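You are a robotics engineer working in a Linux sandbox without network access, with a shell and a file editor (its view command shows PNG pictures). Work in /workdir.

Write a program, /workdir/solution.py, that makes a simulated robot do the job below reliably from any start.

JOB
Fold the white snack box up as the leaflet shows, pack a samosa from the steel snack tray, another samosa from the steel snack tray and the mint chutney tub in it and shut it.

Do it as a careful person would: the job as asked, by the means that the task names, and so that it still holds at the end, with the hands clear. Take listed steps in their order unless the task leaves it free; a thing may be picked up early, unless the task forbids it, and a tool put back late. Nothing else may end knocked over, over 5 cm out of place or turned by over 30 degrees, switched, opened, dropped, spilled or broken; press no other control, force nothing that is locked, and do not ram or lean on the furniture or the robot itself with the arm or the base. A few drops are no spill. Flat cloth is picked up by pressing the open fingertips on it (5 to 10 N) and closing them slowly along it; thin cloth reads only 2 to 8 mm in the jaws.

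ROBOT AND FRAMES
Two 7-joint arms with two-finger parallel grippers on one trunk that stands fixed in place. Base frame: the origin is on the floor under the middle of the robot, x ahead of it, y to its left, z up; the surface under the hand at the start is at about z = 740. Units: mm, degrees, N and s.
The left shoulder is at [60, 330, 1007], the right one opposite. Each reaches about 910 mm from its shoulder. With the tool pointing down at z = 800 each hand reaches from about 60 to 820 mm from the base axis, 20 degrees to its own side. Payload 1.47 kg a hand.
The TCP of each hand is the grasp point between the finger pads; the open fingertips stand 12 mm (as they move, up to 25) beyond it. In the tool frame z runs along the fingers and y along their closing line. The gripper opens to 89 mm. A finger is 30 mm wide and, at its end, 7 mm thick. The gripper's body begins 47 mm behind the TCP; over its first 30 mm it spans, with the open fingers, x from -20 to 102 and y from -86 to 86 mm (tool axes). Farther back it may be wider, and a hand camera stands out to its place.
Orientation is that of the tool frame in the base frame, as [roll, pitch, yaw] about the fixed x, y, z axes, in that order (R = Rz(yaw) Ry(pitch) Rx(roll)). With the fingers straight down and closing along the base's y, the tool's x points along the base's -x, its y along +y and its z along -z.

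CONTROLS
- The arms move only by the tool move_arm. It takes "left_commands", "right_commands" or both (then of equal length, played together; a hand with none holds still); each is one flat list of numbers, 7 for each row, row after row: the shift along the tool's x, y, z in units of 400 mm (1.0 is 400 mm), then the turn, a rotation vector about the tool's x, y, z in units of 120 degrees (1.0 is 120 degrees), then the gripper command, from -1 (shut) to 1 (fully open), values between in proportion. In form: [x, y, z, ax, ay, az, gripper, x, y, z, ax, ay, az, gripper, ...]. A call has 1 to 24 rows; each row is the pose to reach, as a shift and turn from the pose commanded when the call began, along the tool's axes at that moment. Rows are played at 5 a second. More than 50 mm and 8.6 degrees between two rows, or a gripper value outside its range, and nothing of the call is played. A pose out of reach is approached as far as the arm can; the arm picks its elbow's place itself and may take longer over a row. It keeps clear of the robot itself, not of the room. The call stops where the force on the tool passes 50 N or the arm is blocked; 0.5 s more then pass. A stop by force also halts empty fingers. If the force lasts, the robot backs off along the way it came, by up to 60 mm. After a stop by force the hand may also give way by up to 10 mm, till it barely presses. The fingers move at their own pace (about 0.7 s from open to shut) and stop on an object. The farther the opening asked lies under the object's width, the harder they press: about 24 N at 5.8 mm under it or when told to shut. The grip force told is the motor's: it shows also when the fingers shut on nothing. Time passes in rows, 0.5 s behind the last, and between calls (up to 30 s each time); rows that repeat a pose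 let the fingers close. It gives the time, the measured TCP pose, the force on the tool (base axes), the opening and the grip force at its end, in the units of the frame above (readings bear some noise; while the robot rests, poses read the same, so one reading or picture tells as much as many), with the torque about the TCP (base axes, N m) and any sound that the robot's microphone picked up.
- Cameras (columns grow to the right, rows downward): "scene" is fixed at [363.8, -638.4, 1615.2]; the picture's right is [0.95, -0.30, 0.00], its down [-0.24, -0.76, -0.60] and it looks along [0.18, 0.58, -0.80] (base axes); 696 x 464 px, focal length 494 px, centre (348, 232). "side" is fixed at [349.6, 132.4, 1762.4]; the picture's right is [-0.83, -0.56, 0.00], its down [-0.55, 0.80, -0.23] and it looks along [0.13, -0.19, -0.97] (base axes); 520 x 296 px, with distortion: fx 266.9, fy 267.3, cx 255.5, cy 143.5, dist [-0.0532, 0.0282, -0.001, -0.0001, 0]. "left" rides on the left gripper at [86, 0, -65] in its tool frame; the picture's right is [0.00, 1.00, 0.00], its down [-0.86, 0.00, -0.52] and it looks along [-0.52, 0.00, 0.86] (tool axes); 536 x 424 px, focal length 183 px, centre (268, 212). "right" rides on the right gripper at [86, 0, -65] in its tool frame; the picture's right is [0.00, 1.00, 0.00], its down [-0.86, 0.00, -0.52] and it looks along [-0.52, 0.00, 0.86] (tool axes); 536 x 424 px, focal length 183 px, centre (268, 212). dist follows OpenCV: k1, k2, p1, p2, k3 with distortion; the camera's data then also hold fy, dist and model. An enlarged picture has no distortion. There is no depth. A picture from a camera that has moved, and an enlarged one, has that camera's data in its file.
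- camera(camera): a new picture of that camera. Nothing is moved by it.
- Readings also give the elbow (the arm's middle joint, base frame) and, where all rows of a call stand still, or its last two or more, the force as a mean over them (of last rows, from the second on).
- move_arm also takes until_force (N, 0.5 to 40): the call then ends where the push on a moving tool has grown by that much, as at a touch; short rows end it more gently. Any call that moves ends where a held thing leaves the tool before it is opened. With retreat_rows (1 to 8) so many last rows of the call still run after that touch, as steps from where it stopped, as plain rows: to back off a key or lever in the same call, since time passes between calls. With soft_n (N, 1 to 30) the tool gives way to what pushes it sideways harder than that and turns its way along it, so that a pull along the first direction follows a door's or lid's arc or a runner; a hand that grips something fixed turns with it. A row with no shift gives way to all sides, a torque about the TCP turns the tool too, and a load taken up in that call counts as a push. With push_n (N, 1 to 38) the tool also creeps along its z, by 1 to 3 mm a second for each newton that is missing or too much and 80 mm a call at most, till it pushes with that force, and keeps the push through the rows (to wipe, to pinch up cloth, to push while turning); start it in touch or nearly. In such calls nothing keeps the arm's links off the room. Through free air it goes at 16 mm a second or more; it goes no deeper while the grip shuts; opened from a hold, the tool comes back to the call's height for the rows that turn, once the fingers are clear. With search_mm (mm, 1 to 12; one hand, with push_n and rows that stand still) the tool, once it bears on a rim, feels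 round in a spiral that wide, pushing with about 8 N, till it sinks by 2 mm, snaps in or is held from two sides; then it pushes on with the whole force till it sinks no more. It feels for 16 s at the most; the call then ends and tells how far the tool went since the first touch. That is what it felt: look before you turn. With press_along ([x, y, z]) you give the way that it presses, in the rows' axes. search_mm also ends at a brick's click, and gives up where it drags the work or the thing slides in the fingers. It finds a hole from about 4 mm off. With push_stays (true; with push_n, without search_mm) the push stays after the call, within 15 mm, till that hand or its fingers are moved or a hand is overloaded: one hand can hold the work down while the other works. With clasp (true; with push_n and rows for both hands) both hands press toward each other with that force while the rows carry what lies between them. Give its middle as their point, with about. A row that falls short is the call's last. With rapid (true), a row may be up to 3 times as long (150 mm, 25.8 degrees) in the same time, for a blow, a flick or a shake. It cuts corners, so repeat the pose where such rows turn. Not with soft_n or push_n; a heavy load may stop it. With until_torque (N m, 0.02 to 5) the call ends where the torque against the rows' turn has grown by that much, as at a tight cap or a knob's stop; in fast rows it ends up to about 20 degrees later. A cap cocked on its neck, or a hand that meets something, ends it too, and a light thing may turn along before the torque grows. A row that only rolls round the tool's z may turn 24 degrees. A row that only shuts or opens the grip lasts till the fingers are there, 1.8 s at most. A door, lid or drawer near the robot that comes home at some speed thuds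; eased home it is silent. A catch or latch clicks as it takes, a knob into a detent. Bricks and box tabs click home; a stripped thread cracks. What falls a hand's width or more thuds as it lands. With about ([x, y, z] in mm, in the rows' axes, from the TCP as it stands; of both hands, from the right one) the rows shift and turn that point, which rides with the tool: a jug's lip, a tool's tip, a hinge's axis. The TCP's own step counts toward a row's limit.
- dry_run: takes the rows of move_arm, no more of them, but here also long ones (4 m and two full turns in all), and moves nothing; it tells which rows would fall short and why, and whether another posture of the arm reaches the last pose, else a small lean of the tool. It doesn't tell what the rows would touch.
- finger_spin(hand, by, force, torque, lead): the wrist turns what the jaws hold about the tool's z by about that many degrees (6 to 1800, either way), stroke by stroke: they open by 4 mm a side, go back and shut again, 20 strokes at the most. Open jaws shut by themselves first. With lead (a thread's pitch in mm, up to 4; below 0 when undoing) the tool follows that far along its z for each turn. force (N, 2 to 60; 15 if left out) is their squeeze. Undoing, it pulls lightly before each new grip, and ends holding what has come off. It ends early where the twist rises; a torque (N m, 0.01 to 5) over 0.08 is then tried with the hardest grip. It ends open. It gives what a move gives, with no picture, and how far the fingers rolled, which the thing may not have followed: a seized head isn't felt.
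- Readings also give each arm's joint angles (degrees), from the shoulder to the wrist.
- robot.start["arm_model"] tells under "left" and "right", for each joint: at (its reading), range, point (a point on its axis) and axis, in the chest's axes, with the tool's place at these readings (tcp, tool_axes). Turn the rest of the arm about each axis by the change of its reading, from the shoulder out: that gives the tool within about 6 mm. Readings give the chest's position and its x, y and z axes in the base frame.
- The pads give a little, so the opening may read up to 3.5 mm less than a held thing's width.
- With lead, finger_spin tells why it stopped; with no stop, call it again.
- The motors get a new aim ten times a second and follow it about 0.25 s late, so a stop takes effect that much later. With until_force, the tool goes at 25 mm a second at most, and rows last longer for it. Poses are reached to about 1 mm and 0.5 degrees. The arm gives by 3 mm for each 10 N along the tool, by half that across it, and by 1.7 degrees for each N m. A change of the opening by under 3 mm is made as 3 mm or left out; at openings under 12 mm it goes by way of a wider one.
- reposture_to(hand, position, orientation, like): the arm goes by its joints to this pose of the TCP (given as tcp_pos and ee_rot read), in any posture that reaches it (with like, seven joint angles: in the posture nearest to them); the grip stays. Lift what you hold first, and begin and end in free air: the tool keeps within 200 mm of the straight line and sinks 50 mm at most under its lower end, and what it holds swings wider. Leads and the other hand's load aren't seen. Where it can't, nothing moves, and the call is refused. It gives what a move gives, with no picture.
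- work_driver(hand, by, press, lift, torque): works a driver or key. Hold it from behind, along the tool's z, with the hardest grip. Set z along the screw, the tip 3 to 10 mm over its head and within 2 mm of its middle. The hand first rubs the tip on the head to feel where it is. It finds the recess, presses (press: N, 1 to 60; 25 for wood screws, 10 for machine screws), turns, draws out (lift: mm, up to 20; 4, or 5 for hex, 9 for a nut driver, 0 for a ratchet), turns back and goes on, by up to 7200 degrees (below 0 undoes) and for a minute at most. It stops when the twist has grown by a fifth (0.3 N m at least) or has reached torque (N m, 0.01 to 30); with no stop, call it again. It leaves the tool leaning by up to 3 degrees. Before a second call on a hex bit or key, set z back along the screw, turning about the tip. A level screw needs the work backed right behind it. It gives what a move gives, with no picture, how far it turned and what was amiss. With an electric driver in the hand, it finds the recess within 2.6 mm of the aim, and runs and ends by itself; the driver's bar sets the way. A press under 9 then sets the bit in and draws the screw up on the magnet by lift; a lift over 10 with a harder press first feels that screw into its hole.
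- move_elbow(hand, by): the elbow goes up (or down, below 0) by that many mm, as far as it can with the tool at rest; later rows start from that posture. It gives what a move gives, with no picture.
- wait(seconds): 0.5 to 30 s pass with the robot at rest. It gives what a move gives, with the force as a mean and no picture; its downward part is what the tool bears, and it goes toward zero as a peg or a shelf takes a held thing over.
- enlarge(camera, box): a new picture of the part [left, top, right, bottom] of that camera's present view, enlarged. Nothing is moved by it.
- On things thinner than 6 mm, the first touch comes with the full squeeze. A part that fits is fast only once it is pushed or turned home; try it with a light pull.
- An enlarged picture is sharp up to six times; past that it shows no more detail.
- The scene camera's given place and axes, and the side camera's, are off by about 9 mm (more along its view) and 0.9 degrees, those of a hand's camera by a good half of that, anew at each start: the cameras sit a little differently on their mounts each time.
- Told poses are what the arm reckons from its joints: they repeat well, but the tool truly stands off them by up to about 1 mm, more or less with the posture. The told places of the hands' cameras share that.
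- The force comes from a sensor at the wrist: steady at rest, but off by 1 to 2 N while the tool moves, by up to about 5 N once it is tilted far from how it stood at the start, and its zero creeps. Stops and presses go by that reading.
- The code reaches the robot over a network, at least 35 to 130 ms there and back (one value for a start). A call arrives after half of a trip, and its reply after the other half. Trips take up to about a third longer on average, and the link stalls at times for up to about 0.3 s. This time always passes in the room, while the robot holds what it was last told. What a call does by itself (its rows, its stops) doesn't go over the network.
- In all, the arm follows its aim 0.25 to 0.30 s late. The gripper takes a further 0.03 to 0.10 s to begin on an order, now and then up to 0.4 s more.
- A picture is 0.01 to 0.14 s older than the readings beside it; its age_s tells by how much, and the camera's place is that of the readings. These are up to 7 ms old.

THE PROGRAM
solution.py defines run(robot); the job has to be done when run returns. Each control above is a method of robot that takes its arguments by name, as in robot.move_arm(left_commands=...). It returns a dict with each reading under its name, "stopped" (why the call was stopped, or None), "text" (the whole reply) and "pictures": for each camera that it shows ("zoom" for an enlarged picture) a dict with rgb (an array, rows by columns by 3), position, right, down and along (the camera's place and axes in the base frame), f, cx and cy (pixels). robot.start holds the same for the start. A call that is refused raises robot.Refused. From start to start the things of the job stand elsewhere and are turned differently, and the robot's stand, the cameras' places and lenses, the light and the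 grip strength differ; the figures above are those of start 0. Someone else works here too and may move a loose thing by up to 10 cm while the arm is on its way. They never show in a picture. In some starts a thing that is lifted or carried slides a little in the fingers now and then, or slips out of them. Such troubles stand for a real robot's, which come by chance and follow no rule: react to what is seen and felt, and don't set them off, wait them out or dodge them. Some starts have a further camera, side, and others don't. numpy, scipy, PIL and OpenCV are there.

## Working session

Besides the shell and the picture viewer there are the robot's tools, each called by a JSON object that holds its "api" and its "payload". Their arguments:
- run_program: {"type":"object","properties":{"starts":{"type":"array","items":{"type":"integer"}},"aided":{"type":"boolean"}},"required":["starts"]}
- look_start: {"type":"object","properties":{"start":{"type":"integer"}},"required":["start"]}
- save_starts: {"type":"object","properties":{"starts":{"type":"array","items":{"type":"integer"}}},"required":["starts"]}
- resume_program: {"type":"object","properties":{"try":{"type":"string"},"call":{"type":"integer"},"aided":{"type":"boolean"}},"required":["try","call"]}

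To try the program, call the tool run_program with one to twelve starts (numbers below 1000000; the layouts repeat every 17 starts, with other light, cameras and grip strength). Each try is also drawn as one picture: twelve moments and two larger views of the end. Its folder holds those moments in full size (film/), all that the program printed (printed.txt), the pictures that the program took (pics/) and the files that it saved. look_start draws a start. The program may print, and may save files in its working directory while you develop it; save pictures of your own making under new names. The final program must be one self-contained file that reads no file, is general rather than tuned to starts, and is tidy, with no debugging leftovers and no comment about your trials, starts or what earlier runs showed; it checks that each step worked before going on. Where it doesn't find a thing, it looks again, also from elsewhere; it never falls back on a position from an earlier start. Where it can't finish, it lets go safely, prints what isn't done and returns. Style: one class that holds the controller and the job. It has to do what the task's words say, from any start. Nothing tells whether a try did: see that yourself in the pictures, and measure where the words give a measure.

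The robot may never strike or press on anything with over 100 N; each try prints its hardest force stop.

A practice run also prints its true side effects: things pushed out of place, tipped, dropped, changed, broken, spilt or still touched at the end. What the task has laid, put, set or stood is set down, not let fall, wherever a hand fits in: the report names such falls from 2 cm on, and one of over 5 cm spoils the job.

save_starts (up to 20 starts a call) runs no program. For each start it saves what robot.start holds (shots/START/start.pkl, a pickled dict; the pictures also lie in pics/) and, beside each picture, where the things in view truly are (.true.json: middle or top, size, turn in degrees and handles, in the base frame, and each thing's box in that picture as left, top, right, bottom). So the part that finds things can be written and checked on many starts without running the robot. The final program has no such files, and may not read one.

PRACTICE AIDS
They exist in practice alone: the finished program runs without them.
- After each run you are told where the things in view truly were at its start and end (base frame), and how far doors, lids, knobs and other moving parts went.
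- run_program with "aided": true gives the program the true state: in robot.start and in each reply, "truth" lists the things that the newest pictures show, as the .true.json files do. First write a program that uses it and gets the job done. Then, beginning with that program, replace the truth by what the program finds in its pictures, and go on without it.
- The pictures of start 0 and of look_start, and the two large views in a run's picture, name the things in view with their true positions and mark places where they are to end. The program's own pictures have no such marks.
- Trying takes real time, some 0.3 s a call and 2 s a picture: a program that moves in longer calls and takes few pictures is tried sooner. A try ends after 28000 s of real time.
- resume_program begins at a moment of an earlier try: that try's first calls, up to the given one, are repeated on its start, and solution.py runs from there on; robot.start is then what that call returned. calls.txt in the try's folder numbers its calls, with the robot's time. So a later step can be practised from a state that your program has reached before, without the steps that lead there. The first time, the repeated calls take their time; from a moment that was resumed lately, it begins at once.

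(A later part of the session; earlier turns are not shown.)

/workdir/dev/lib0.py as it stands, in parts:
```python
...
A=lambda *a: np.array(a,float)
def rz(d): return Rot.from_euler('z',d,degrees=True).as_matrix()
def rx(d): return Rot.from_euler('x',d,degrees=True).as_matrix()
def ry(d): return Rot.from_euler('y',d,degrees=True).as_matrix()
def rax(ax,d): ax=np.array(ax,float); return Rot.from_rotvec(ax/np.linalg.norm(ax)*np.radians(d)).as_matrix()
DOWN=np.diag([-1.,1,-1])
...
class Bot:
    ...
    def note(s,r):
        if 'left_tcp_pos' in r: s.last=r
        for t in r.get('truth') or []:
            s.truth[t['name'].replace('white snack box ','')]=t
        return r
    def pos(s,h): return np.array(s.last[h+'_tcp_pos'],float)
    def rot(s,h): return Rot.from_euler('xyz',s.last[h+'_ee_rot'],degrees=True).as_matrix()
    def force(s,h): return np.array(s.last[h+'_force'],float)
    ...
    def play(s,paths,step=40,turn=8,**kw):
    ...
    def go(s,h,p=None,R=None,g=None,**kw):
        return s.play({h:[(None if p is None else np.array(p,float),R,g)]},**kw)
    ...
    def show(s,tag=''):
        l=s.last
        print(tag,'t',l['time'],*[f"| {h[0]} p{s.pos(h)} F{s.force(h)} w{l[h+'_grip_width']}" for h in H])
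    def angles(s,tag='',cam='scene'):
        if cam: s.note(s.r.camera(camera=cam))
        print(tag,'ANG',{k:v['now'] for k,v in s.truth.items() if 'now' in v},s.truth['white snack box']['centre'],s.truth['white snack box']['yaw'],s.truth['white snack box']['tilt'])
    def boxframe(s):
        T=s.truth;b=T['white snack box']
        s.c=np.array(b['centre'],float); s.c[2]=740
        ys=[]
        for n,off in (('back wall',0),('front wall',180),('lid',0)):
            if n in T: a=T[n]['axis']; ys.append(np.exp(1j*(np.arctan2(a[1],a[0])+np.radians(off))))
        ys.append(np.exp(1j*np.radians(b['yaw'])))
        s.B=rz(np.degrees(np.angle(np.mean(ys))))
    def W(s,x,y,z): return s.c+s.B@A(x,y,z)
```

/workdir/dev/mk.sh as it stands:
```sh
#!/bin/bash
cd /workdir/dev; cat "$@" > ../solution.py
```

{"api": "run_program", "payload": {"starts": [16], "aided": true}}

```text
start 16: the program ran to its end; ended at 23 s after 27 calls; force stops 0; side effects: none; picture: runs/003_start16/film.png
truly, at the start (base frame, mm): white snack box middle [473.0, -171.0, 741.0], turned 171.0 degrees; samosa middle [618.0, 134.0, 754.0], turned 166.0 degrees; white snack box inside top [473.0, -172.0, 742.0], turned 171.0 degrees; samosa middle [696.0, 164.0, 754.0], turned 116.0 degrees; mint chutney tub middle [532.0, 111.0, 756.0], turned 108.0 degrees; white snack box right side middle [350.0, -153.0, 741.0], turned to -0.0 degrees (shut 90.0, open 0.0); white snack box front wall middle [489.0, -65.0, 741.0], turned to -0.0 degrees (shut 90.0, open 0.0); white snack box back wall middle [457.0, -278.0, 741.0], turned to -0.0 degrees (shut 90.0, open 0.0); white snack box right front ear middle [366.0, -47.0, 741.0], turned to -0.0 degrees (shut 90.0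, open 0.0); white snack box right back ear middle [335.0, -258.0, 741.0], turned to 0.0 degrees (shut 90.0, open 0.0); white snack box wall top middle [494.0, -35.0, 741.0], turned to 0.0 degrees (shut 90.0, open 0.0); white snack box left side middle [596.0, -190.0, 741.0], turned to 0.0 degrees (shut 90.0, open 0.0); white snack box inner wall middle [498.0, -5.0, 741.0], turned to 0.0 degrees (shut 90.0, open 0.0); steel snack tray middle [618.0, 140.0, 746.0], turned 108.0 degrees; white snack box left front ear middle [611.0, -84.0, 741.0], turned to -0.0 degrees (shut 90.0, open 0.0); white snack box left back ear middle [579.0, -295.0, 741.0], turned to 0.0 degrees (shut 90.0, open 0.0)
truly, at the end (base frame, mm): white snack box middle [473.0, -171.0, 741.0], turned 171.0 degrees; samosa middle [618.0, 134.0, 754.0], turned 166.0 degrees; white snack box inside top [473.0, -172.0, 742.0], turned 171.0 degrees; samosa middle [696.0, 164.0, 754.0], turned 116.0 degrees; mint chutney tub middle [532.0, 111.0, 756.0], turned 108.0 degrees; white snack box right front ear middle [366.0, -47.0, 741.0], turned to -0.0 degrees (shut 90.0, open 0.0); white snack box front wall middle [489.0, -65.0, 741.0], turned to -0.0 degrees (shut 90.0, open 0.0); white snack box wall top middle [494.0, -35.0, 741.0], turned to 0.0 degrees (shut 90.0, open 0.0); white snack box right side middle [350.0, -153.0, 741.0], turned to -0.0 degrees (shut 90.0, open 0.0); white snack box inner wall middle [498.0, -5.0, 741.0], turned to 0.0 degrees (shut 90.0, open 0.0); white snack box right back ear middle [335.0, -258.0, 741.0], turned to 0.0 degrees (shut 90.0, open 0.0); white snack box left front ear middle [611.0, -84.0, 741.0], turned to -0.0 degrees (shut 90.0, open 0.0); steel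 snack tray middle [618.0, 140.0, 746.0], turned 108.0 degrees; white snack box back wall middle [457.0, -278.0, 741.0], turned to -0.0 degrees (shut 90.0, open 0.0); white snack box left side middle [596.0, -190.0, 741.0], turned to 0.0 degrees (shut 90.0, open 0.0); white snack box left back ear middle [579.0, -295.0, 741.0], turned to 0.0 degrees (shut 90.0, open 0.0)
truly, parts that move: white snack box right side turns from 90 (shut) to 0 (open) degrees: -0 at the start, -0 to -0 on the way, -0 at the end; white snack box front wall turns from 90 (shut) to 0 (open) degrees: -0 at the start, -0 to -0 on the way, -0 at the end; white snack box back wall turns from 90 (shut) to 0 (open) degrees: -0 at the start, -0 to -0 on the way, -0 at the end; white snack box right front ear turns from 90 (shut) to 0 (open) degrees: -0 at the start, -0 to -0 on the way, -0 at the end; white snack box right back ear turns from 90 (shut) to 0 (open) degrees: 0 at the start, 0 to 0 on the way, 0 at the end; white snack box wall top turns from 90 (shut) to 0 (open) degrees: 0 at the start, 0 to 0 on the way, 0 at the end; white snack box left side turns from 90 (shut) to 0 (open) degrees: 0 at the start, 0 to 0 on the way, 0 at the end; white snack box inner wall turns from 90 (shut) to 0 (open) degrees: 0 at the start, 0 to 0 on the way, 0 at the end
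ce', 'left_torque', 'left_grip_width', 'left_grip_force', 'left_joint angles', 'left_elbow', 'right_tcp_pos', 'right_ee_rot', 'right_force', 'right_torque', 'right_grip_width', 'right_grip_force', 'right_joint angles', 'right_elbow', "right joints allow a turn about the tool's z of", 'chest position', 'chest axes', 'truth', 'pictures'] [] 2.1160621643066406
 t 3.9 | l p[ 432.2  165.1 1023. ] F[-0.1  0.2  0.3] w88.8 | r p[ 504.2 -229.3  870.2] F[-0.4 -0.1  0. ] w88.8
2.4305102825164795
['stopped', 'text', 'time', 'left_tcp_pos', 'left_ee_rot', 'left_force', 'left_torque', 'left_grip_width', 'left_grip_force', 'left_joint angles', 'left_elbow', 'right_tcp_pos', 'right_ee_rot', 'right_force', 'right_torque', 'right_grip_width', 'right_grip_force', 'right_joint angles', 'right_elbow', "right joints allow a turn about the tool's z of", 'chest position', 'chest axes', 'truth', 'pictures'] [] 3.2462892532348633
 t 5.6 | l p[ 432.3  164.6 1023.1] F[ 0.2 -0.1  0.2] w88.8 | r p[ 479.1 -388.3  869.8] F[-0.4 -0.5 -0.3] w88.8
3.6484217643737793
taken
 t 12.8 | l p[403.7 130.4 953.4] F[-0.4  0.   0.2] w88.8 | r p[399.6 -59.3 951.2] F[-0.4  0.3 -0.6] w88.8
 t 13.6 | l p[403.6 130.4 953.5] F[-0.2  0.1  0.2] w88.8 | r p[399.6 -59.3 951.2] F[-0.4  0.2 -0.5] w88.8
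 t 14.9 | l p[403.6 130.4 953.5] F[-0.3  0.1  0.3] w40.4 | r p[399.6 -59.3 951.2] F[-0.4  0.1 -0.5] w88.8
 t 16.3 | l p[403.6 130.4 953.5] F[-0.3 -0.2  0.2] w0.0 | r p[399.6 -59.3 951.2] F[-0.3  0.2 -0.4] w88.8
 t 20.8 | l p[403.4 130.4 953.5] F[0.2 0.2 0.3] w88.8 | r p[399.6 -59.5 951.2] F[-0.4  0.4 -0.4] w88.8
 t 22.3 | l p[403.4 130.4 953.4] F[0.2 0.3 0.3] w0.0 | r p[399.6 -59.5 951.2] F[-0.5  0.4 -0.5] w88.8
time: 22.3
left_tcp_pos: [403.4, 130.4, 953.4]
left_ee_rot: [180.0, 0.0, -172.9]
left_force: [0.2, 0.3, 0.3]
left_mean force: [0.12, 0.15, 0.27]
left_torque: [-0.04, 0.03, 0.01]
left_grip_width: 0.0
left_grip_force: 22.5
left_joint angles: [134.7, -87.6, -60.2, 125.6, -69.6, 112.3, -87.9]
left_elbow: [298.1, 505.0, 1046.0]
right_tcp_pos: [399.6, -59.5, 951.2]
right_ee_rot: [174.0, 39.3, -106.4]
right_force: [-0.5, 0.4, -0.5]
right_mean force: [-0.55, 0.27, -0.62]
right_torque: [0.01, -0.06, -0.06]
right_grip_width: 88.8
right_grip_force: 0.1
right_joint angles: [121.4, -115.4, -66.8, 143.2, -86.1, 84.2, -175.4]
right_elbow: [244.2, -537.9, 900.0]
left joints allow a turn about the tool's z of: [90.0, -300.0]
chest position: [-0.0, 0.1, 1007.0]
chest axes: [[1.0, 0.0, 0.0], [0.0, 1.0, 0.0], [0.0, 0.0, 1.0]]
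```

```bash
cd /workdir; cat > tile.py <<'E'
import sys,cv2,numpy as np
out=sys.argv[1]; n=int(sys.argv[2]); f=sys.argv[3:]
ims=[cv2.imread(i) for i in f]
h=max(i.shape[0] for i in ims); w=max(i.shape[1] for i in ims)
o=[]
for i,name in zip(ims,f):
    c=np.zeros((h,w,3),np.uint8); c[:i.shape[0],:i.shape[1]]=i
    cv2.putText(c,name.split('/')[-1][:-4],(3,14),0,0.5,(0,255,255),1); o.append(c)
while len(o)%n: o.append(o[0]*0)
im=np.vstack([np.hstack(o[k:k+n]) for k in range(0,len(o),n)])
cv2.imwrite(out,im)
E
ls runs/003_start16/pics/*.png; cat runs/003_start16/printed.txt | grep -v stopped| head -20; python3 tile.py v/a.png 3 $(ls runs/003_start16/pics/*.png | tail -n +5 | head -6);  python3 tile.py v/b.png 4 $(ls runs/003_start16/pics/*.png | tail -n +11)
```

```text
runs/003_start16/pics/000_left.png
runs/003_start16/pics/000_right.png
runs/003_start16/pics/000_scene.png
runs/003_start16/pics/000_side.png
runs/003_start16/pics/002_right.png
runs/003_start16/pics/003_zoom.png
runs/003_start16/pics/005_right.png
runs/003_start16/pics/006_zoom.png
runs/003_start16/pics/009_right.png
runs/003_start16/pics/010_zoom.png
runs/003_start16/pics/015_right.png
runs/003_start16/pics/016_zoom.png
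runs/003_start16/pics/018_right.png
runs/003_start16/pics/019_zoom.png
runs/003_start16/pics/021_right.png
runs/003_start16/pics/022_zoom.png
runs/003_start16/pics/026_right.png
runs/003_start16/pics/027_zoom.png
runs/003_start16/pics/029_right.png
runs/003_start16/pics/030_zoom.png
 t 1.6 | l p[ 431.9  165.1 1023. ] F[-0.1  0.2  0.1] w88.8 | r p[527.1 -81.6 871.1] F[0.3 0.4 0.6] w88.8
1.0453970432281494
 t 3.9 | l p[ 432.2  165.1 1023. ] F[-0.1  0.2  0.3] w88.8 | r p[ 504.2 -229.3  870.2] F[-0.4 -0.1  0. ] w88.8
2.4305102825164795
 t 5.6 | l p[ 432.3  164.6 1023.1] F[ 0.2 -0.1  0.2] w88.8 | r p[ 479.1 -388.3  869.8] F[-0.4 -0.5 -0.3] w88.8
3.6484217643737793
taken
 t 12.8 | l p[403.7 130.4 953.4] F[-0.4  0.   0.2] w88.8 | r p[399.6 -59.3 951.2] F[-0.4  0.3 -0.6] w88.8
 t 13.6 | l p[403.6 130.4 953.5] F[-0.2  0.1  0.2] w88.8 | r p[399.6 -59.3 951.2] F[-0.4  0.2 -0.5] w88.8
 t 14.9 | l p[403.6 130.4 953.5] F[-0.3  0.1  0.3] w40.4 | r p[399.6 -59.3 951.2] F[-0.4  0.1 -0.5] w88.8
 t 16.3 | l p[403.6 130.4 953.5] F[-0.3 -0.2  0.2] w0.0 | r p[399.6 -59.3 951.2] F[-0.3  0.2 -0.4] w88.8
 t 20.8 | l p[403.4 130.4 953.5] F[0.2 0.2 0.3] w88.8 | r p[399.6 -59.5 951.2] F[-0.4  0.4 -0.4] w88.8
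 t 22.3 | l p[403.4 130.4 953.4] F[0.2 0.3 0.3] w0.0 | r p[399.6 -59.5 951.2] F[-0.5  0.4 -0.5] w88.8
time: 22.3
left_tcp_pos: [403.4, 130.4, 953.4]
left_ee_rot: [180.0, 0.0, -172.9]
left_force: [0.2, 0.3, 0.3]
left_mean force: [0.12, 0.15, 0.27]
left_torque: [-0.04, 0.03, 0.01]
left_grip_width: 0.0
```

View /workdir/v/a.png

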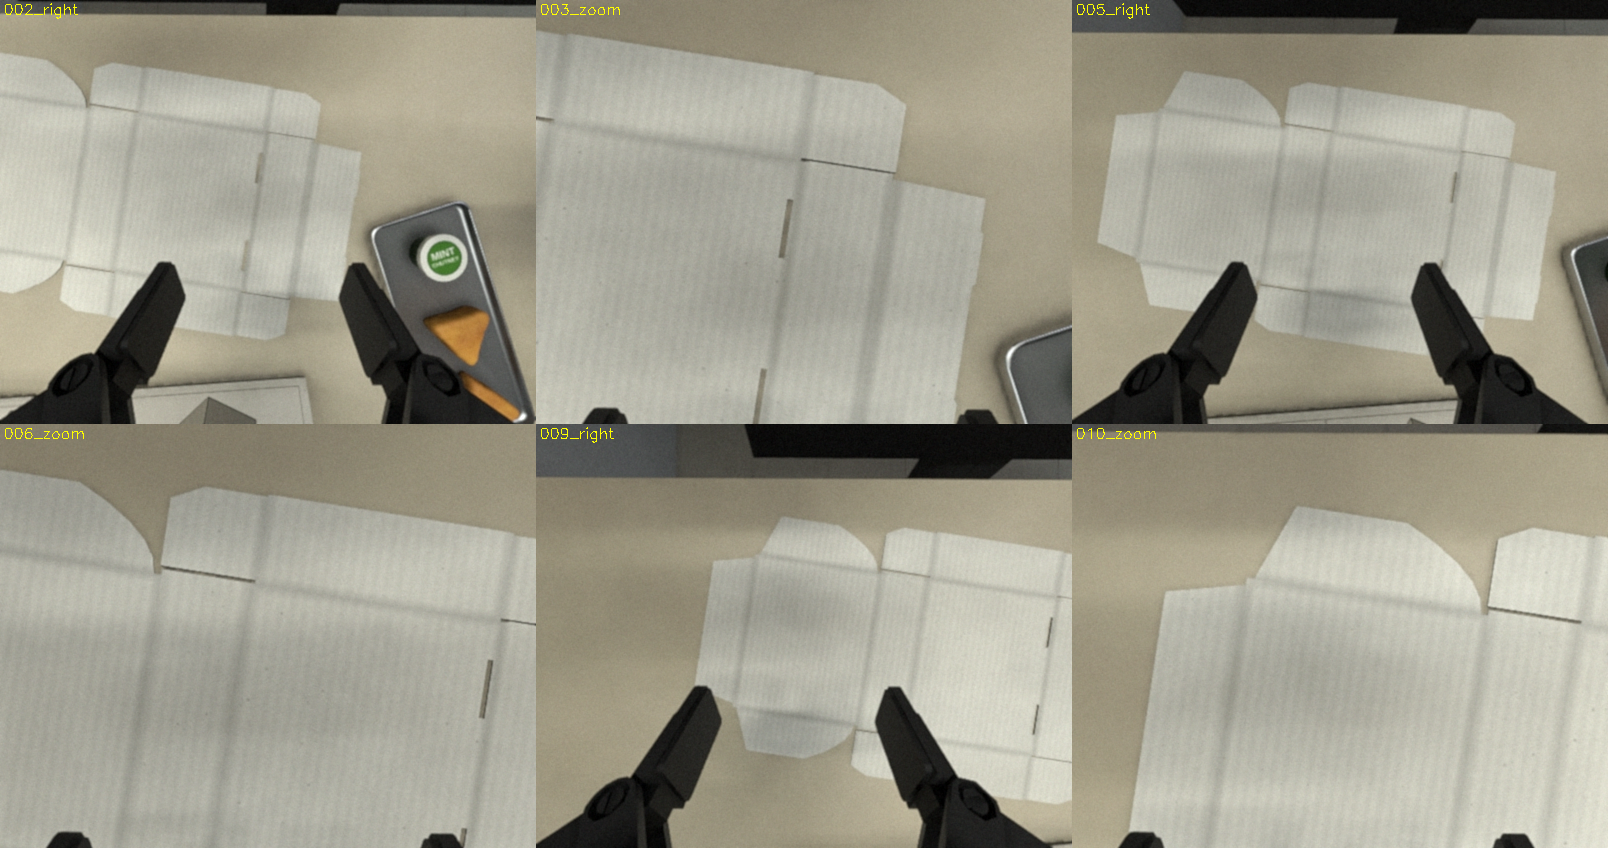

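View /workdir/v/b.png

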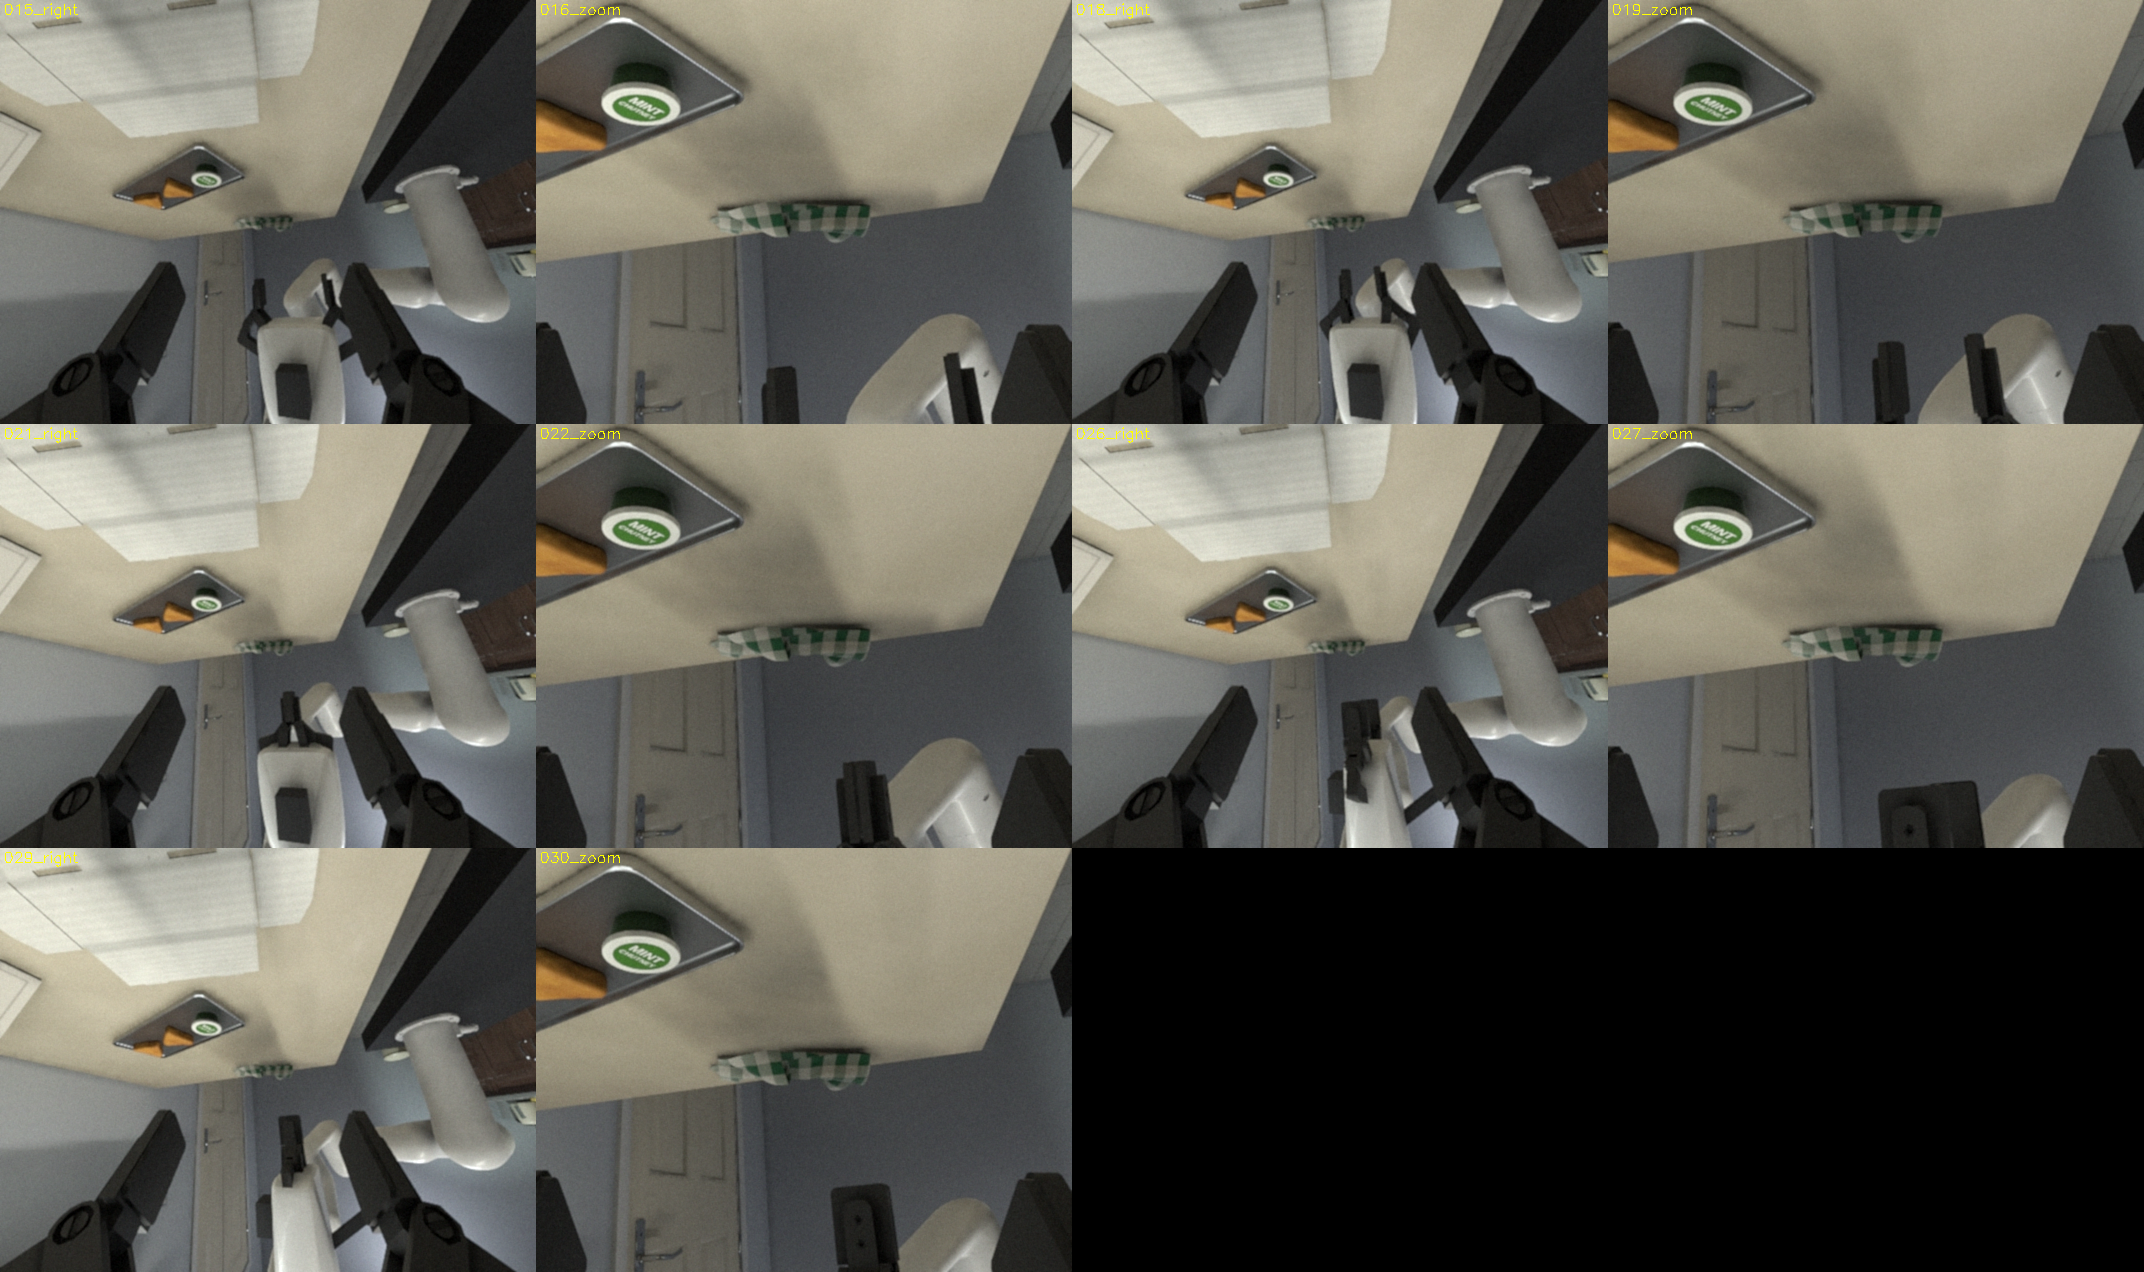

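```bash
cd /workdir/dev; cat >> lib0.py <<'E'
def tipz(w): return 12+np.sqrt(55**2-(w/2-9)**2)-42.04
E
cat > e2.py <<'E'
def run(robot):
    b=Bot(robot); b.boxframe()
    h='left'
    def touch(R,w,z0):
        b.go(h,A(400,300,z0+30),R,g=min(1,w/44.5-1)); b.go(h,A(400,300,z0))
        b.note(robot.wait(seconds=0.5)); f0=b.force(h)
        r=b.go(h,A(400,300,z0-16),until_force=3,step=1.0)
        b.note(robot.wait(seconds=0.5))
        p=b.pos(h);Rm=b.rot(h)
        d=Rm.T@A(0,0,-1)
        print('w',b.last[h+'_grip_width'],'dir',np.round(d,4).tolist(),'h %.2f'%(p[2]-740),'F',b.force(h)-f0,r['stopped'][:20] if r['stopped'] else None)
        b.go(h,A(400,300,z0+30))
    for w in (0,89):
        for ax,angs in (('x',(0,3,6,12,20,30,45)),('y',(5,15,30,45,-15,-30))):
            for a in angs:
                R=DOWN@(rx(a) if ax=='x' else ry(a))
                d=R.T@A(0,0,-1)
                sup=abs(d[0])*15+abs(d[1])*(w/2+7)+d[2]*tipz(w)
                print(ax,a,'pred %.2f'%sup,end=' ')
                touch(R,w,740+sup+8)
    for w in (20,40,60,75):
        print('pred %.2f'%tipz(w),end=' '); touch(DOWN,w,740+tipz(w)+8)
    print(b.last['text'])
E
./mk.sh lib0.py e2.py
```

```text
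(no output)
```

{"api": "run_program", "payload": {"starts": [16], "aided": true}}

```text
start 16: the program ran to its end; ended at 227 s after 180 calls; force stops 0; side effects: none; picture: runs/004_start16/film.png
truly, at the start (base frame, mm): white snack box middle [473.0, -171.0, 741.0], turned 171.0 degrees; samosa middle [618.0, 134.0, 754.0], turned 166.0 degrees; white snack box inside top [473.0, -172.0, 742.0], turned 171.0 degrees; samosa middle [696.0, 164.0, 754.0], turned 116.0 degrees; mint chutney tub middle [532.0, 111.0, 756.0], turned 108.0 degrees; white snack box right side middle [350.0, -153.0, 741.0], turned to -0.0 degrees (shut 90.0, open 0.0); white snack box front wall middle [489.0, -65.0, 741.0], turned to -0.0 degrees (shut 90.0, open 0.0); white snack box back wall middle [457.0, -278.0, 741.0], turned to -0.0 degrees (shut 90.0, open 0.0); white snack box right front ear middle [366.0, -47.0, 741.0], turned to -0.0 degrees (shut 90.0, open 0.0); white snack box right back ear middle [335.0, -258.0, 741.0], turned to 0.0 degrees (shut 90.0, open 0.0); white snack box wall top middle [494.0, -35.0, 741.0], turned to 0.0 degrees (shut 90.0, open 0.0); white snack box left side middle [596.0, -190.0, 741.0], turned to 0.0 degrees (shut 90.0, open 0.0); white snack box inner wall middle [498.0, -5.0, 741.0], turned to 0.0 degrees (shut 90.0, open 0.0); steel snack tray middle [618.0, 140.0, 746.0], turned 108.0 degrees; white snack box left front ear middle [611.0, -84.0, 741.0], turned to -0.0 degrees (shut 90.0, open 0.0); white snack box left back ear middle [579.0, -295.0, 741.0], turned to 0.0 degrees (shut 90.0, open 0.0)
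truly, at the end (base frame, mm): white snack box middle [473.0, -171.0, 741.0], turned 171.0 degrees; samosa middle [618.0, 134.0, 754.0], turned 166.0 degrees; white snack box inside top [473.0, -172.0, 742.0], turned 171.0 degrees; samosa middle [696.0, 164.0, 754.0], turned 116.0 degrees; mint chutney tub middle [532.0, 111.0, 756.0], turned 108.0 degrees; roti cloth middle [506.0, 481.0, 753.0], its own corners [[430.0, 486.0, 741.0], [506.0, 528.0, 741.0], [632.0, 532.0, 741.0], [519.0, 431.0, 741.0]], 30% lying open; steel snack tray middle [618.0, 140.0, 746.0], turned 108.0 degrees; white snack box right side middle [350.0, -153.0, 741.0], turned to -0.0 degrees (shut 90.0, open 0.0); white snack box front wall middle [489.0, -65.0, 741.0], turned to -0.0 degrees (shut 90.0, open 0.0); white snack box back wall middle [457.0, -278.0, 741.0], turned to -0.0 degrees (shut 90.0, open 0.0); white snack box right front ear middle [366.0, -47.0, 741.0], turned to -0.0 degrees (shut 90.0, open 0.0); white snack box right back ear middle [335.0, -258.0, 741.0], turned to 0.0 degrees (shut 90.0, open 0.0); white snack box wall top middle [494.0, -35.0, 741.0], turned to 0.0 degrees (shut 90.0, open 0.0); white snack box inner wall middle [498.0, -5.0, 741.0], turned to 0.0 degrees (shut 90.0, open 0.0); white snack box left side middle [596.0, -190.0, 741.0], turned to 0.0 degrees (shut 90.0, open 0.0); white snack box left front ear middle [611.0, -84.0, 741.0], turned to -0.0 degrees (shut 90.0, open 0.0)
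truly, parts that move: white snack box right side turns from 90 (shut) to 0 (open) degrees: -0 at the start, -0 to -0 on the way, -0 at the end; white snack box front wall turns from 90 (shut) to 0 (open) degrees: -0 at the start, -0 to -0 on the way, -0 at the end; white snack box back wall turns from 90 (shut) to 0 (open) degrees: -0 at the start, -0 to -0 on the way, -0 at the end; white snack box right front ear turns from 90 (shut) to 0 (open) degrees: -0 at the start, -0 to -0 on the way, -0 at the end; white snack box right back ear turns from 90 (shut) to 0 (open) degrees: 0 at the start, 0 to 0 on the way, 0 at the end; white snack box wall top turns from 90 (shut) to 0 (open) degrees: 0 at the start, 0 to 0 on the way, 0 at the end; white snack box left side turns from 90 (shut) to 0 (open) degrees: 0 at the start, 0 to 0 on the way, 0 at the end; white snack box inner wall turns from 90 (shut) to 0 (open) degrees: 0 at the start, 0 to 0 on the way, 0 at the end
 0.5] stopped in row 10 (l
y -30 pred 28.47 w 0.0 dir [0.5, 0.0, 0.866] h 28.30 F [ 0.1 -0.3  0.3] stopped in row 11 (l
x 0 pred 11.97 w 88.8 dir [0.0, 0.0, 1.0] h 12.00 F [-0.2 -0.4  0. ] stopped in row 10 (l
x 3 pred 14.65 w 88.8 dir [-0.0017, 0.0488, 0.9988] h 14.50 F [ 0.2 -0.2  0.3] stopped in row 10 (l
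x 6 pred 17.29 w 88.8 dir [0.0052, 0.108, 0.9941] h 17.40 F [-0.1 -0.2  0.2] stopped in row 10 (l
x 12 pred 22.41 w 88.8 dir [-0.0052, 0.2045, 0.9789] h 21.90 F [-0.1  0.2  0.8] stopped in row 11 (l
x 20 pred 28.86 w 88.8 dir [0.0035, 0.3469, 0.9379] h 28.40 F [0.1 0.2 1. ] stopped in row 10 (l
x 30 pred 36.12 w 88.8 dir [-0.0017, 0.5015, 0.8652] h 35.20 F [ 0.5 -0.4  1.2] stopped in row 12 (l
x 45 pred 44.88 w 88.8 dir [-0.0, 0.7059, 0.7083] h 43.90 F [-0.2 -0.1  1.3] stopped in row 12 (l
y 5 pred 13.23 w 88.8 dir [-0.0906, 0.0017, 0.9959] h 13.30 F [ 0.1 -0.1 -0.4] stopped in row 9 (le
y 15 pred 15.44 w 88.8 dir [-0.2554, -0.0, 0.9668] h 15.40 F [-0.3 -0.2  0.6] stopped in row 11 (l
y 30 pred 17.87 w 88.8 dir [-0.4985, 0.0045, 0.8669] h 18.30 F [0.  0.2 0.6] stopped in row 10 (l
y 45 pred 19.07 w 88.8 dir [-0.7083, -0.0037, 0.7059] h 19.40 F [0.2 0.2 0.3] stopped in row 11 (l
y -15 pred 15.44 w 88.8 dir [0.2588, -0.0, 0.9659] h 15.30 F [ 0.1  0.  -0.2] stopped in row 10 (l
y -30 pred 17.87 w 88.8 dir [0.503, -0.0, 0.8643] h 18.00 F [0.  0.2 0.1] stopped in row 9 (le
pred 24.95 w 19.6 dir [-0.0035, 0.0035, 1.0] h 25.10 F [0.2 0.  0. ] stopped in row 9 (le
pred 23.85 w 39.6 dir [0.0017, -0.0052, 1.0] h 23.90 F [-0.1  0.2  0.6] stopped in row 10 (l
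pred 20.79 w 59.6 dir [-0.0017, 0.0035, 1.0] h 21.00 F [0.2 0.2 0.6] stopped in row 10 (l
pred 17.00 w 74.8 dir [0.0035, -0.0035, 1.0] h 17.10 F [0.1 0.3 0.7] stopped in row 9 (le
time: 226.7
left_tcp_pos: [400.4, 300.2, 795.2]
left_ee_rot: [179.8, 0.3, 179.9]
left_force: [0.0, 0.5, 0.8]
left_torque: [-0.06, -0.01, 0.0]
left_grip_width: 74.8
left_grip_force: 0.0
left_joint angles: [84.3, -25.9, -84.6, 152.3, -44.3, 38.9, -142.7]
left_elbow: [100.0, 458.2, 1273.1]
right_tcp_pos: [433.0, -163.4, 1020.7]
right_ee_rot: [-179.8, 0.0, -179.8]
right_force: [0.0, -0.1, -0.1]
right_torque: [0.02, -0.01, -0.01]
right_grip_width: 88.8
right_grip_force: 0.1
right_joint angles: [82.6, -22.4, -50.3, 121.5, -17.9, 74.1, -140.6]
right_elbow: [89.8, -414.9, 1290.8]
left joints allow a turn about the tool's z of: [40.0, -340.0]
chest position: [-0.0, 0.1, 1007.0]
chest axes: [[1.0, 0.0, 0.0], [0.0, 1.0, 0.0], [0.0, 0.0, 1.0]]
```

```bash
cd /workdir; cat $(ls -d runs/* | tail -1)/printed.txt
```

```text
x 0 pred 24.22 w 0.0 dir [0.0017, -0.0017, 1.0] h 24.00 F [ 0.  -0.1  0.1] stopped in row 10 (l
x 3 pred 24.55 w 0.0 dir [0.0017, 0.0558, 0.9984] h 24.20 F [-0.5  0.   0.1] stopped in row 10 (l
x 6 pred 24.82 w 0.0 dir [-0.0017, 0.1028, 0.9947] h 24.20 F [ 0.3  0.2 -0.1] stopped in row 11 (l
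x 12 pred 25.14 w 0.0 dir [-0.0052, 0.2079, 0.9781] h 24.40 F [-0.1  0.2  0.6] stopped in row 11 (l
x 20 pred 25.15 w 0.0 dir [0.0052, 0.3437, 0.9391] h 24.00 F [0.1 0.2 0.2] stopped in row 11 (l
x 30 pred 24.47 w 0.0 dir [-0.0017, 0.5, 0.866] h 22.90 F [-0.3  0.1 -0.3] stopped in row 12 (l
x 45 pred 22.07 w 0.0 dir [-0.0017, 0.7059, 0.7083] h 20.40 F [ 0.3 -0.2 -0.1] stopped in row 12 (l
y 5 pred 25.43 w 0.0 dir [-0.0872, -0.0, 0.9962] h 25.40 F [-0.2  0.1  0.1] stopped in row 10 (l
y 15 pred 27.28 w 0.0 dir [-0.2538, -0.0034, 0.9673] h 27.10 F [0.1 0.4 0.5] stopped in row 10 (l
y 30 pred 28.47 w 0.0 dir [-0.5045, 0.003, 0.8634] h 28.50 F [-0.3  0.2  0.1] stopped in row 10 (l
y 45 pred 27.73 w 0.0 dir [-0.7046, 0.0012, 0.7096] h 27.80 F [-0.5  0.2  0.5] stopped in row 10 (l
y -15 pred 27.28 w 0.0 dir [0.2571, -0.0017, 0.9664] h 27.10 F [ 0.2 -0.1  0.5] stopped in row 10 (l
y -30 pred 28.47 w 0.0 dir [0.5, 0.0, 0.866] h 28.30 F [ 0.1 -0.3  0.3] stopped in row 11 (l
x 0 pred 11.97 w 88.8 dir [0.0, 0.0, 1.0] h 12.00 F [-0.2 -0.4  0. ] stopped in row 10 (l
x 3 pred 14.65 w 88.8 dir [-0.0017, 0.0488, 0.9988] h 14.50 F [ 0.2 -0.2  0.3] stopped in row 10 (l
x 6 pred 17.29 w 88.8 dir [0.0052, 0.108, 0.9941] h 17.40 F [-0.1 -0.2  0.2] stopped in row 10 (l
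x 12 pred 22.41 w 88.8 dir [-0.0052, 0.2045, 0.9789] h 21.90 F [-0.1  0.2  0.8] stopped in row 11 (l
x 20 pred 28.86 w 88.8 dir [0.0035, 0.3469, 0.9379] h 28.40 F [0.1 0.2 1. ] stopped in row 10 (l
x 30 pred 36.12 w 88.8 dir [-0.0017, 0.5015, 0.8652] h 35.20 F [ 0.5 -0.4  1.2] stopped in row 12 (l
x 45 pred 44.88 w 88.8 dir [-0.0, 0.7059, 0.7083] h 43.90 F [-0.2 -0.1  1.3] stopped in row 12 (l
y 5 pred 13.23 w 88.8 dir [-0.0906, 0.0017, 0.9959] h 13.30 F [ 0.1 -0.1 -0.4] stopped in row 9 (le
y 15 pred 15.44 w 88.8 dir [-0.2554, -0.0, 0.9668] h 15.40 F [-0.3 -0.2  0.6] stopped in row 11 (l
y 30 pred 17.87 w 88.8 dir [-0.4985, 0.0045, 0.8669] h 18.30 F [0.  0.2 0.6] stopped in row 10 (l
y 45 pred 19.07 w 88.8 dir [-0.7083, -0.0037, 0.7059] h 19.40 F [0.2 0.2 0.3] stopped in row 11 (l
y -15 pred 15.44 w 88.8 dir [0.2588, -0.0, 0.9659] h 15.30 F [ 0.1  0.  -0.2] stopped in row 10 (l
y -30 pred 17.87 w 88.8 dir [0.503, -0.0, 0.8643] h 18.00 F [0.  0.2 0.1] stopped in row 9 (le
pred 24.95 w 19.6 dir [-0.0035, 0.0035, 1.0] h 25.10 F [0.2 0.  0. ] stopped in row 9 (le
pred 23.85 w 39.6 dir [0.0017, -0.0052, 1.0] h 23.90 F [-0.1  0.2  0.6] stopped in row 10 (l
pred 20.79 w 59.6 dir [-0.0017, 0.0035, 1.0] h 21.00 F [0.2 0.2 0.6] stopped in row 10 (l
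pred 17.00 w 74.8 dir [0.0035, -0.0035, 1.0] h 17.10 F [0.1 0.3 0.7] stopped in row 9 (le
time: 226.7
left_tcp_pos: [400.4, 300.2, 795.2]
left_ee_rot: [179.8, 0.3, 179.9]
left_force: [0.0, 0.5, 0.8]
left_torque: [-0.06, -0.01, 0.0]
left_grip_width: 74.8
left_grip_force: 0.0
left_joint angles: [84.3, -25.9, -84.6, 152.3, -44.3, 38.9, -142.7]
left_elbow: [100.0, 458.2, 1273.1]
right_tcp_pos: [433.0, -163.4, 1020.7]
right_ee_rot: [-179.8, 0.0, -179.8]
right_force: [0.0, -0.1, -0.1]
right_torque: [0.02, -0.01, -0.01]
right_grip_width: 88.8
right_grip_force: 0.1
right_joint angles: [82.6, -22.4, -50.3, 121.5, -17.9, 74.1, -140.6]
right_elbow: [89.8, -414.9, 1290.8]
left joints allow a turn about the tool's z of: [40.0, -340.0]
chest position: [-0.0, 0.1, 1007.0]
chest axes: [[1.0, 0.0, 0.0], [0.0, 1.0, 0.0], [0.0, 0.0, 1.0]]
```

```bash
cd /workdir/dev; cat >> lib0.py <<'E'
def spin(b,h,y0,y1,p=None):
    n=max(1,int(np.ceil(abs(y1-y0)/60)))
    p0=b.p[h]; p=p0 if p is None else p
    return [(p0+(p-p0)*k/n,rz(y0+(y1-y0)*k/n)@DOWN) for k in range(1,n+1)]
E
cat > e3.py <<'E'
def run(robot):
    b=Bot(robot); b.boxframe()
    yaw=np.degrees(np.arctan2(b.B[1,0],b.B[0,0]))%360-180
    b.play({'left':spin(b,'left',0,yaw+180,b.W(-50,-150,200))})
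    b.play({'right':spin(b,'right',0,yaw-270,b.W(110,60,200))})
    b.go('left',b.W(-50,-50,60),g=-1); b.go('left',b.W(-50,-50,30))
    b.play({'left':[(None,None,None)]*6},push_n=15,push_stays=True); b.show('hold')
    # right: pad against the edge
    R0=b.R['right']; w=60
    R=rax(b.B[:,1],4)@R0
    sy=np.sign(R[:,1]@b.B[:,0])
    off=A(0,sy*w/2,tipz(w))
    def tip(x,y,z,R=R): return (b.W(x,y,z)-R@off,R,w/44.5-1)
    b.play({'right':[tip(160,40,40),tip(160,40,8)]}); b.show()
    b.play({'right':[tip(160,40,-4)]},until_force=3,step=1); b.show('table')
    t=b.B.T@(b.pos('right')+b.rot('right')@off-b.c); print('tip',t)
    z0=t[2]+0.2
    b.play({'right':[tip(160,40,z0)]}); b.show()
    b.play({'right':[tip(145,40,z0)]},until_force=3,step=1); b.show('edge')
    t=b.B.T@(b.pos('right')+b.rot('right')@off-b.c); print('tip',t)
    r=t[0]-96-1.2
    b.angles('',None)
    for a in (0,3,8,15,25):
        b.play({'right':[tip(96+r*np.cos(np.radians(a)),40,z0+r*np.sin(np.radians(a)))]},step=2); b.show(a); b.angles(a,None)
    b.angles('cam')
    b.play({'right':[tip(165,40,z0+r*np.sin(np.radians(a)))]}); b.angles('released')
    b.note(robot.wait(seconds=5)); b.angles('5s')
    print(b.last['text'])
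E
./mk.sh lib0.py e3.py
```

```text
(no output)
```

{"api": "run_program", "payload": {"starts": [16], "aided": true}}

```text
start 16: the program ran to its end; ended at 38 s after 20 calls; force stops 0; side effects: snack box is still touched; picture: runs/005_start16/film.png
truly, at the start (base frame, mm): white snack box middle [473.0, -171.0, 741.0], turned 171.0 degrees; samosa middle [618.0, 134.0, 754.0], turned 166.0 degrees; white snack box inside top [473.0, -172.0, 742.0], turned 171.0 degrees; samosa middle [696.0, 164.0, 754.0], turned 116.0 degrees; mint chutney tub middle [532.0, 111.0, 756.0], turned 108.0 degrees; white snack box right side middle [350.0, -153.0, 741.0], turned to -0.0 degrees (shut 90.0, open 0.0); white snack box front wall middle [489.0, -65.0, 741.0], turned to -0.0 degrees (shut 90.0, open 0.0); white snack box back wall middle [457.0, -278.0, 741.0], turned to -0.0 degrees (shut 90.0, open 0.0); white snack box right front ear middle [366.0, -47.0, 741.0], turned to -0.0 degrees (shut 90.0, open 0.0); white snack box right back ear middle [335.0, -258.0, 741.0], turned to 0.0 degrees (shut 90.0, open 0.0); white snack box wall top middle [494.0, -35.0, 741.0], turned to 0.0 degrees (shut 90.0, open 0.0); white snack box left side middle [596.0, -190.0, 741.0], turned to 0.0 degrees (shut 90.0, open 0.0); white snack box inner wall middle [498.0, -5.0, 741.0], turned to 0.0 degrees (shut 90.0, open 0.0); steel snack tray middle [618.0, 140.0, 746.0], turned 108.0 degrees; white snack box left front ear middle [611.0, -84.0, 741.0], turned to -0.0 degrees (shut 90.0, open 0.0); white snack box left back ear middle [579.0, -295.0, 741.0], turned to 0.0 degrees (shut 90.0, open 0.0)
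truly, at the end (base frame, mm): white snack box middle [475.0, -173.0, 741.0], turned 171.0 degrees; samosa middle [618.0, 134.0, 754.0], turned 166.0 degrees; white snack box inside top [475.0, -174.0, 742.0], turned 171.0 degrees; samosa middle [696.0, 164.0, 754.0], turned 116.0 degrees; mint chutney tub middle [532.0, 111.0, 756.0], turned 108.0 degrees; white snack box right side middle [352.0, -154.0, 741.0], turned to 0.0 degrees (shut 90.0, open 0.0); white snack box front wall middle [491.0, -66.0, 741.0], turned to 0.0 degrees (shut 90.0, open 0.0); white snack box right back ear middle [336.0, -260.0, 741.0], turned to 0.0 degrees (shut 90.0, open 0.0); white snack box left side middle [597.0, -192.0, 741.0], turned to 0.0 degrees (shut 90.0, open 0.0); white snack box left front ear middle [613.0, -86.0, 741.0], turned to 0.0 degrees (shut 90.0, open 0.0); white snack box wall top middle [496.0, -37.0, 741.0], turned to -0.0 degrees (shut 90.0, open 0.0); white snack box inner wall middle [500.0, -7.0, 741.0], turned to -0.0 degrees (shut 90.0, open 0.0); white snack box right front ear middle [369.0, -49.0, 741.0], turned to 0.0 degrees (shut 90.0, open 0.0); white snack box back wall middle [459.0, -279.0, 741.0], turned to 0.0 degrees (shut 90.0, open 0.0); white snack box left back ear middle [581.0, -297.0, 741.0], turned to 0.0 degrees (shut 90.0, open 0.0); white snack box right lid wing middle [329.0, -369.0, 741.0], turned to 0.0 degrees (shut 90.0, open 0.0)
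truly, parts that move: white snack box right side turns from 90 (shut) to 0 (open) degrees: -0 at the start, -0 to -0 on the way, 0 at the end; white snack box front wall turns from 90 (shut) to 0 (open) degrees: -0 at the start, -0 to -0 on the way, 0 at the end; white snack box back wall turns from 90 (shut) to 0 (open) degrees: -0 at the start, -0 to -0 on the way, 0 at the end; white snack box right front ear turns from 90 (shut) to 0 (open) degrees: -0 at the start, -0 to -0 on the way, 0 at the end; white snack box right back ear turns from 90 (shut) to 0 (open) degrees: 0 at the start, 0 to 0 on the way, 0 at the end; white snack box wall top turns from 90 (shut) to 0 (open) degrees: 0 at the start, 0 to 0 on the way, -0 at the end; white snack box left side turns from 90 (shut) to 0 (open) degrees: 0 at the start, 0 to 0 on the way, 0 at the end; white snack box inner wall turns from 90 (shut) to 0 (open) degrees: 0 at the start, 0 to 0 on the way, -0 at the end
top': -0.0, 'left side': 0.0, 'inner wall': -0.0, 'left front ear': 0.0, 'left back ear': 0.0, 'right lid wing': 0.0} [475.0, -173.0, 741.0] 171.0 0
15 t 30.3 | l p[ 532.2 -132.6  765.7] F[-2.8  2.9 14.2] w0.0 | r p[ 346.7 -192.6  777.2] F[-0.5 -0.1 -0.2] w59.6
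15 ANG {'right side': 0.0, 'front wall': 0.0, 'back wall': 0.0, 'right front ear': 0.0, 'right back ear': 0.0, 'wall top': -0.0, 'left side': 0.0, 'inner wall': -0.0, 'left front ear': 0.0, 'left back ear': 0.0, 'right lid wing': 0.0} [475.0, -173.0, 741.0] 171.0 0
25 t 31.9 | l p[ 532.2 -132.6  765.7] F[-2.7  2.9 14.2] w0.0 | r p[ 350.  -192.2  786.5] F[-0.4  0.  -0.7] w59.6
25 ANG {'right side': 0.0, 'front wall': 0.0, 'back wall': 0.0, 'right front ear': 0.0, 'right back ear': 0.0, 'wall top': -0.0, 'left side': 0.0, 'inner wall': -0.0, 'left front ear': 0.0, 'left back ear': 0.0, 'right lid wing': 0.0} [475.0, -173.0, 741.0] 171.0 0
cam ANG {'right side': 0.0, 'front wall': 0.0, 'back wall': 0.0, 'right front ear': 0.0, 'right back ear': 0.0, 'wall top': -0.0, 'left side': 0.0, 'inner wall': -0.0, 'left front ear': 0.0, 'left back ear': 0.0, 'right lid wing': 0.0} [475.0, -173.0, 741.0] 171.0 0
released ANG {'right side': 0.0, 'front wall': 0.0, 'back wall': 0.0, 'right front ear': 0.0, 'right back ear': 0.0, 'wall top': -0.0, 'left side': 0.0, 'inner wall': -0.0, 'left front ear': 0.0, 'left back ear': 0.0, 'right lid wing': 0.0} [475.0, -173.0, 741.0] 171.0 0
5s ANG {'right side': 0.0, 'front wall': 0.0, 'back wall': 0.0, 'right front ear': 0.0, 'right back ear': 0.0, 'wall top': -0.0, 'left side': 0.0, 'inner wall': -0.0, 'left front ear': 0.0, 'left back ear': 0.0, 'right lid wing': 0.0} [475.0, -173.0, 741.0] 171.0 0
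time: 38.4
left_tcp_pos: [532.5, -132.8, 765.5]
left_ee_rot: [179.8, -0.3, -8.9]
left_force: [-2.4, 2.6, 14.0]
left_mean force: [-2.49, 2.66, 14.06]
left_still pressing with: 15
left_torque: [0.05, 0.14, -0.03]
left_grip_width: 0.0
left_grip_force: 22.5
left_joint angles: [50.9, 51.7, -9.5, 74.5, 9.2, 54.2, 30.8]
left_elbow: [232.0, 132.1, 1147.9]
right_tcp_pos: [332.3, -190.6, 786.2]
right_ee_rot: [-175.9, -0.1, -98.8]
right_force: [-0.4, -0.1, -0.4]
right_mean force: [-0.36, -0.1, -0.26]
right_torque: [0.01, -0.06, 0.0]
right_grip_width: 59.6
right_grip_force: 0.0
right_joint angles: [23.1, -10.2, 5.0, 164.8, -4.2, 22.2, 130.7]
right_elbow: [58.0, -325.9, 1305.1]
chest position: [-0.3, 0.2, 1007.0]
chest axes: [[1.0, 0.0, 0.0003], [0.0, 1.0, -0.0001], [-0.0003, 0.0001, 1.0]]
```

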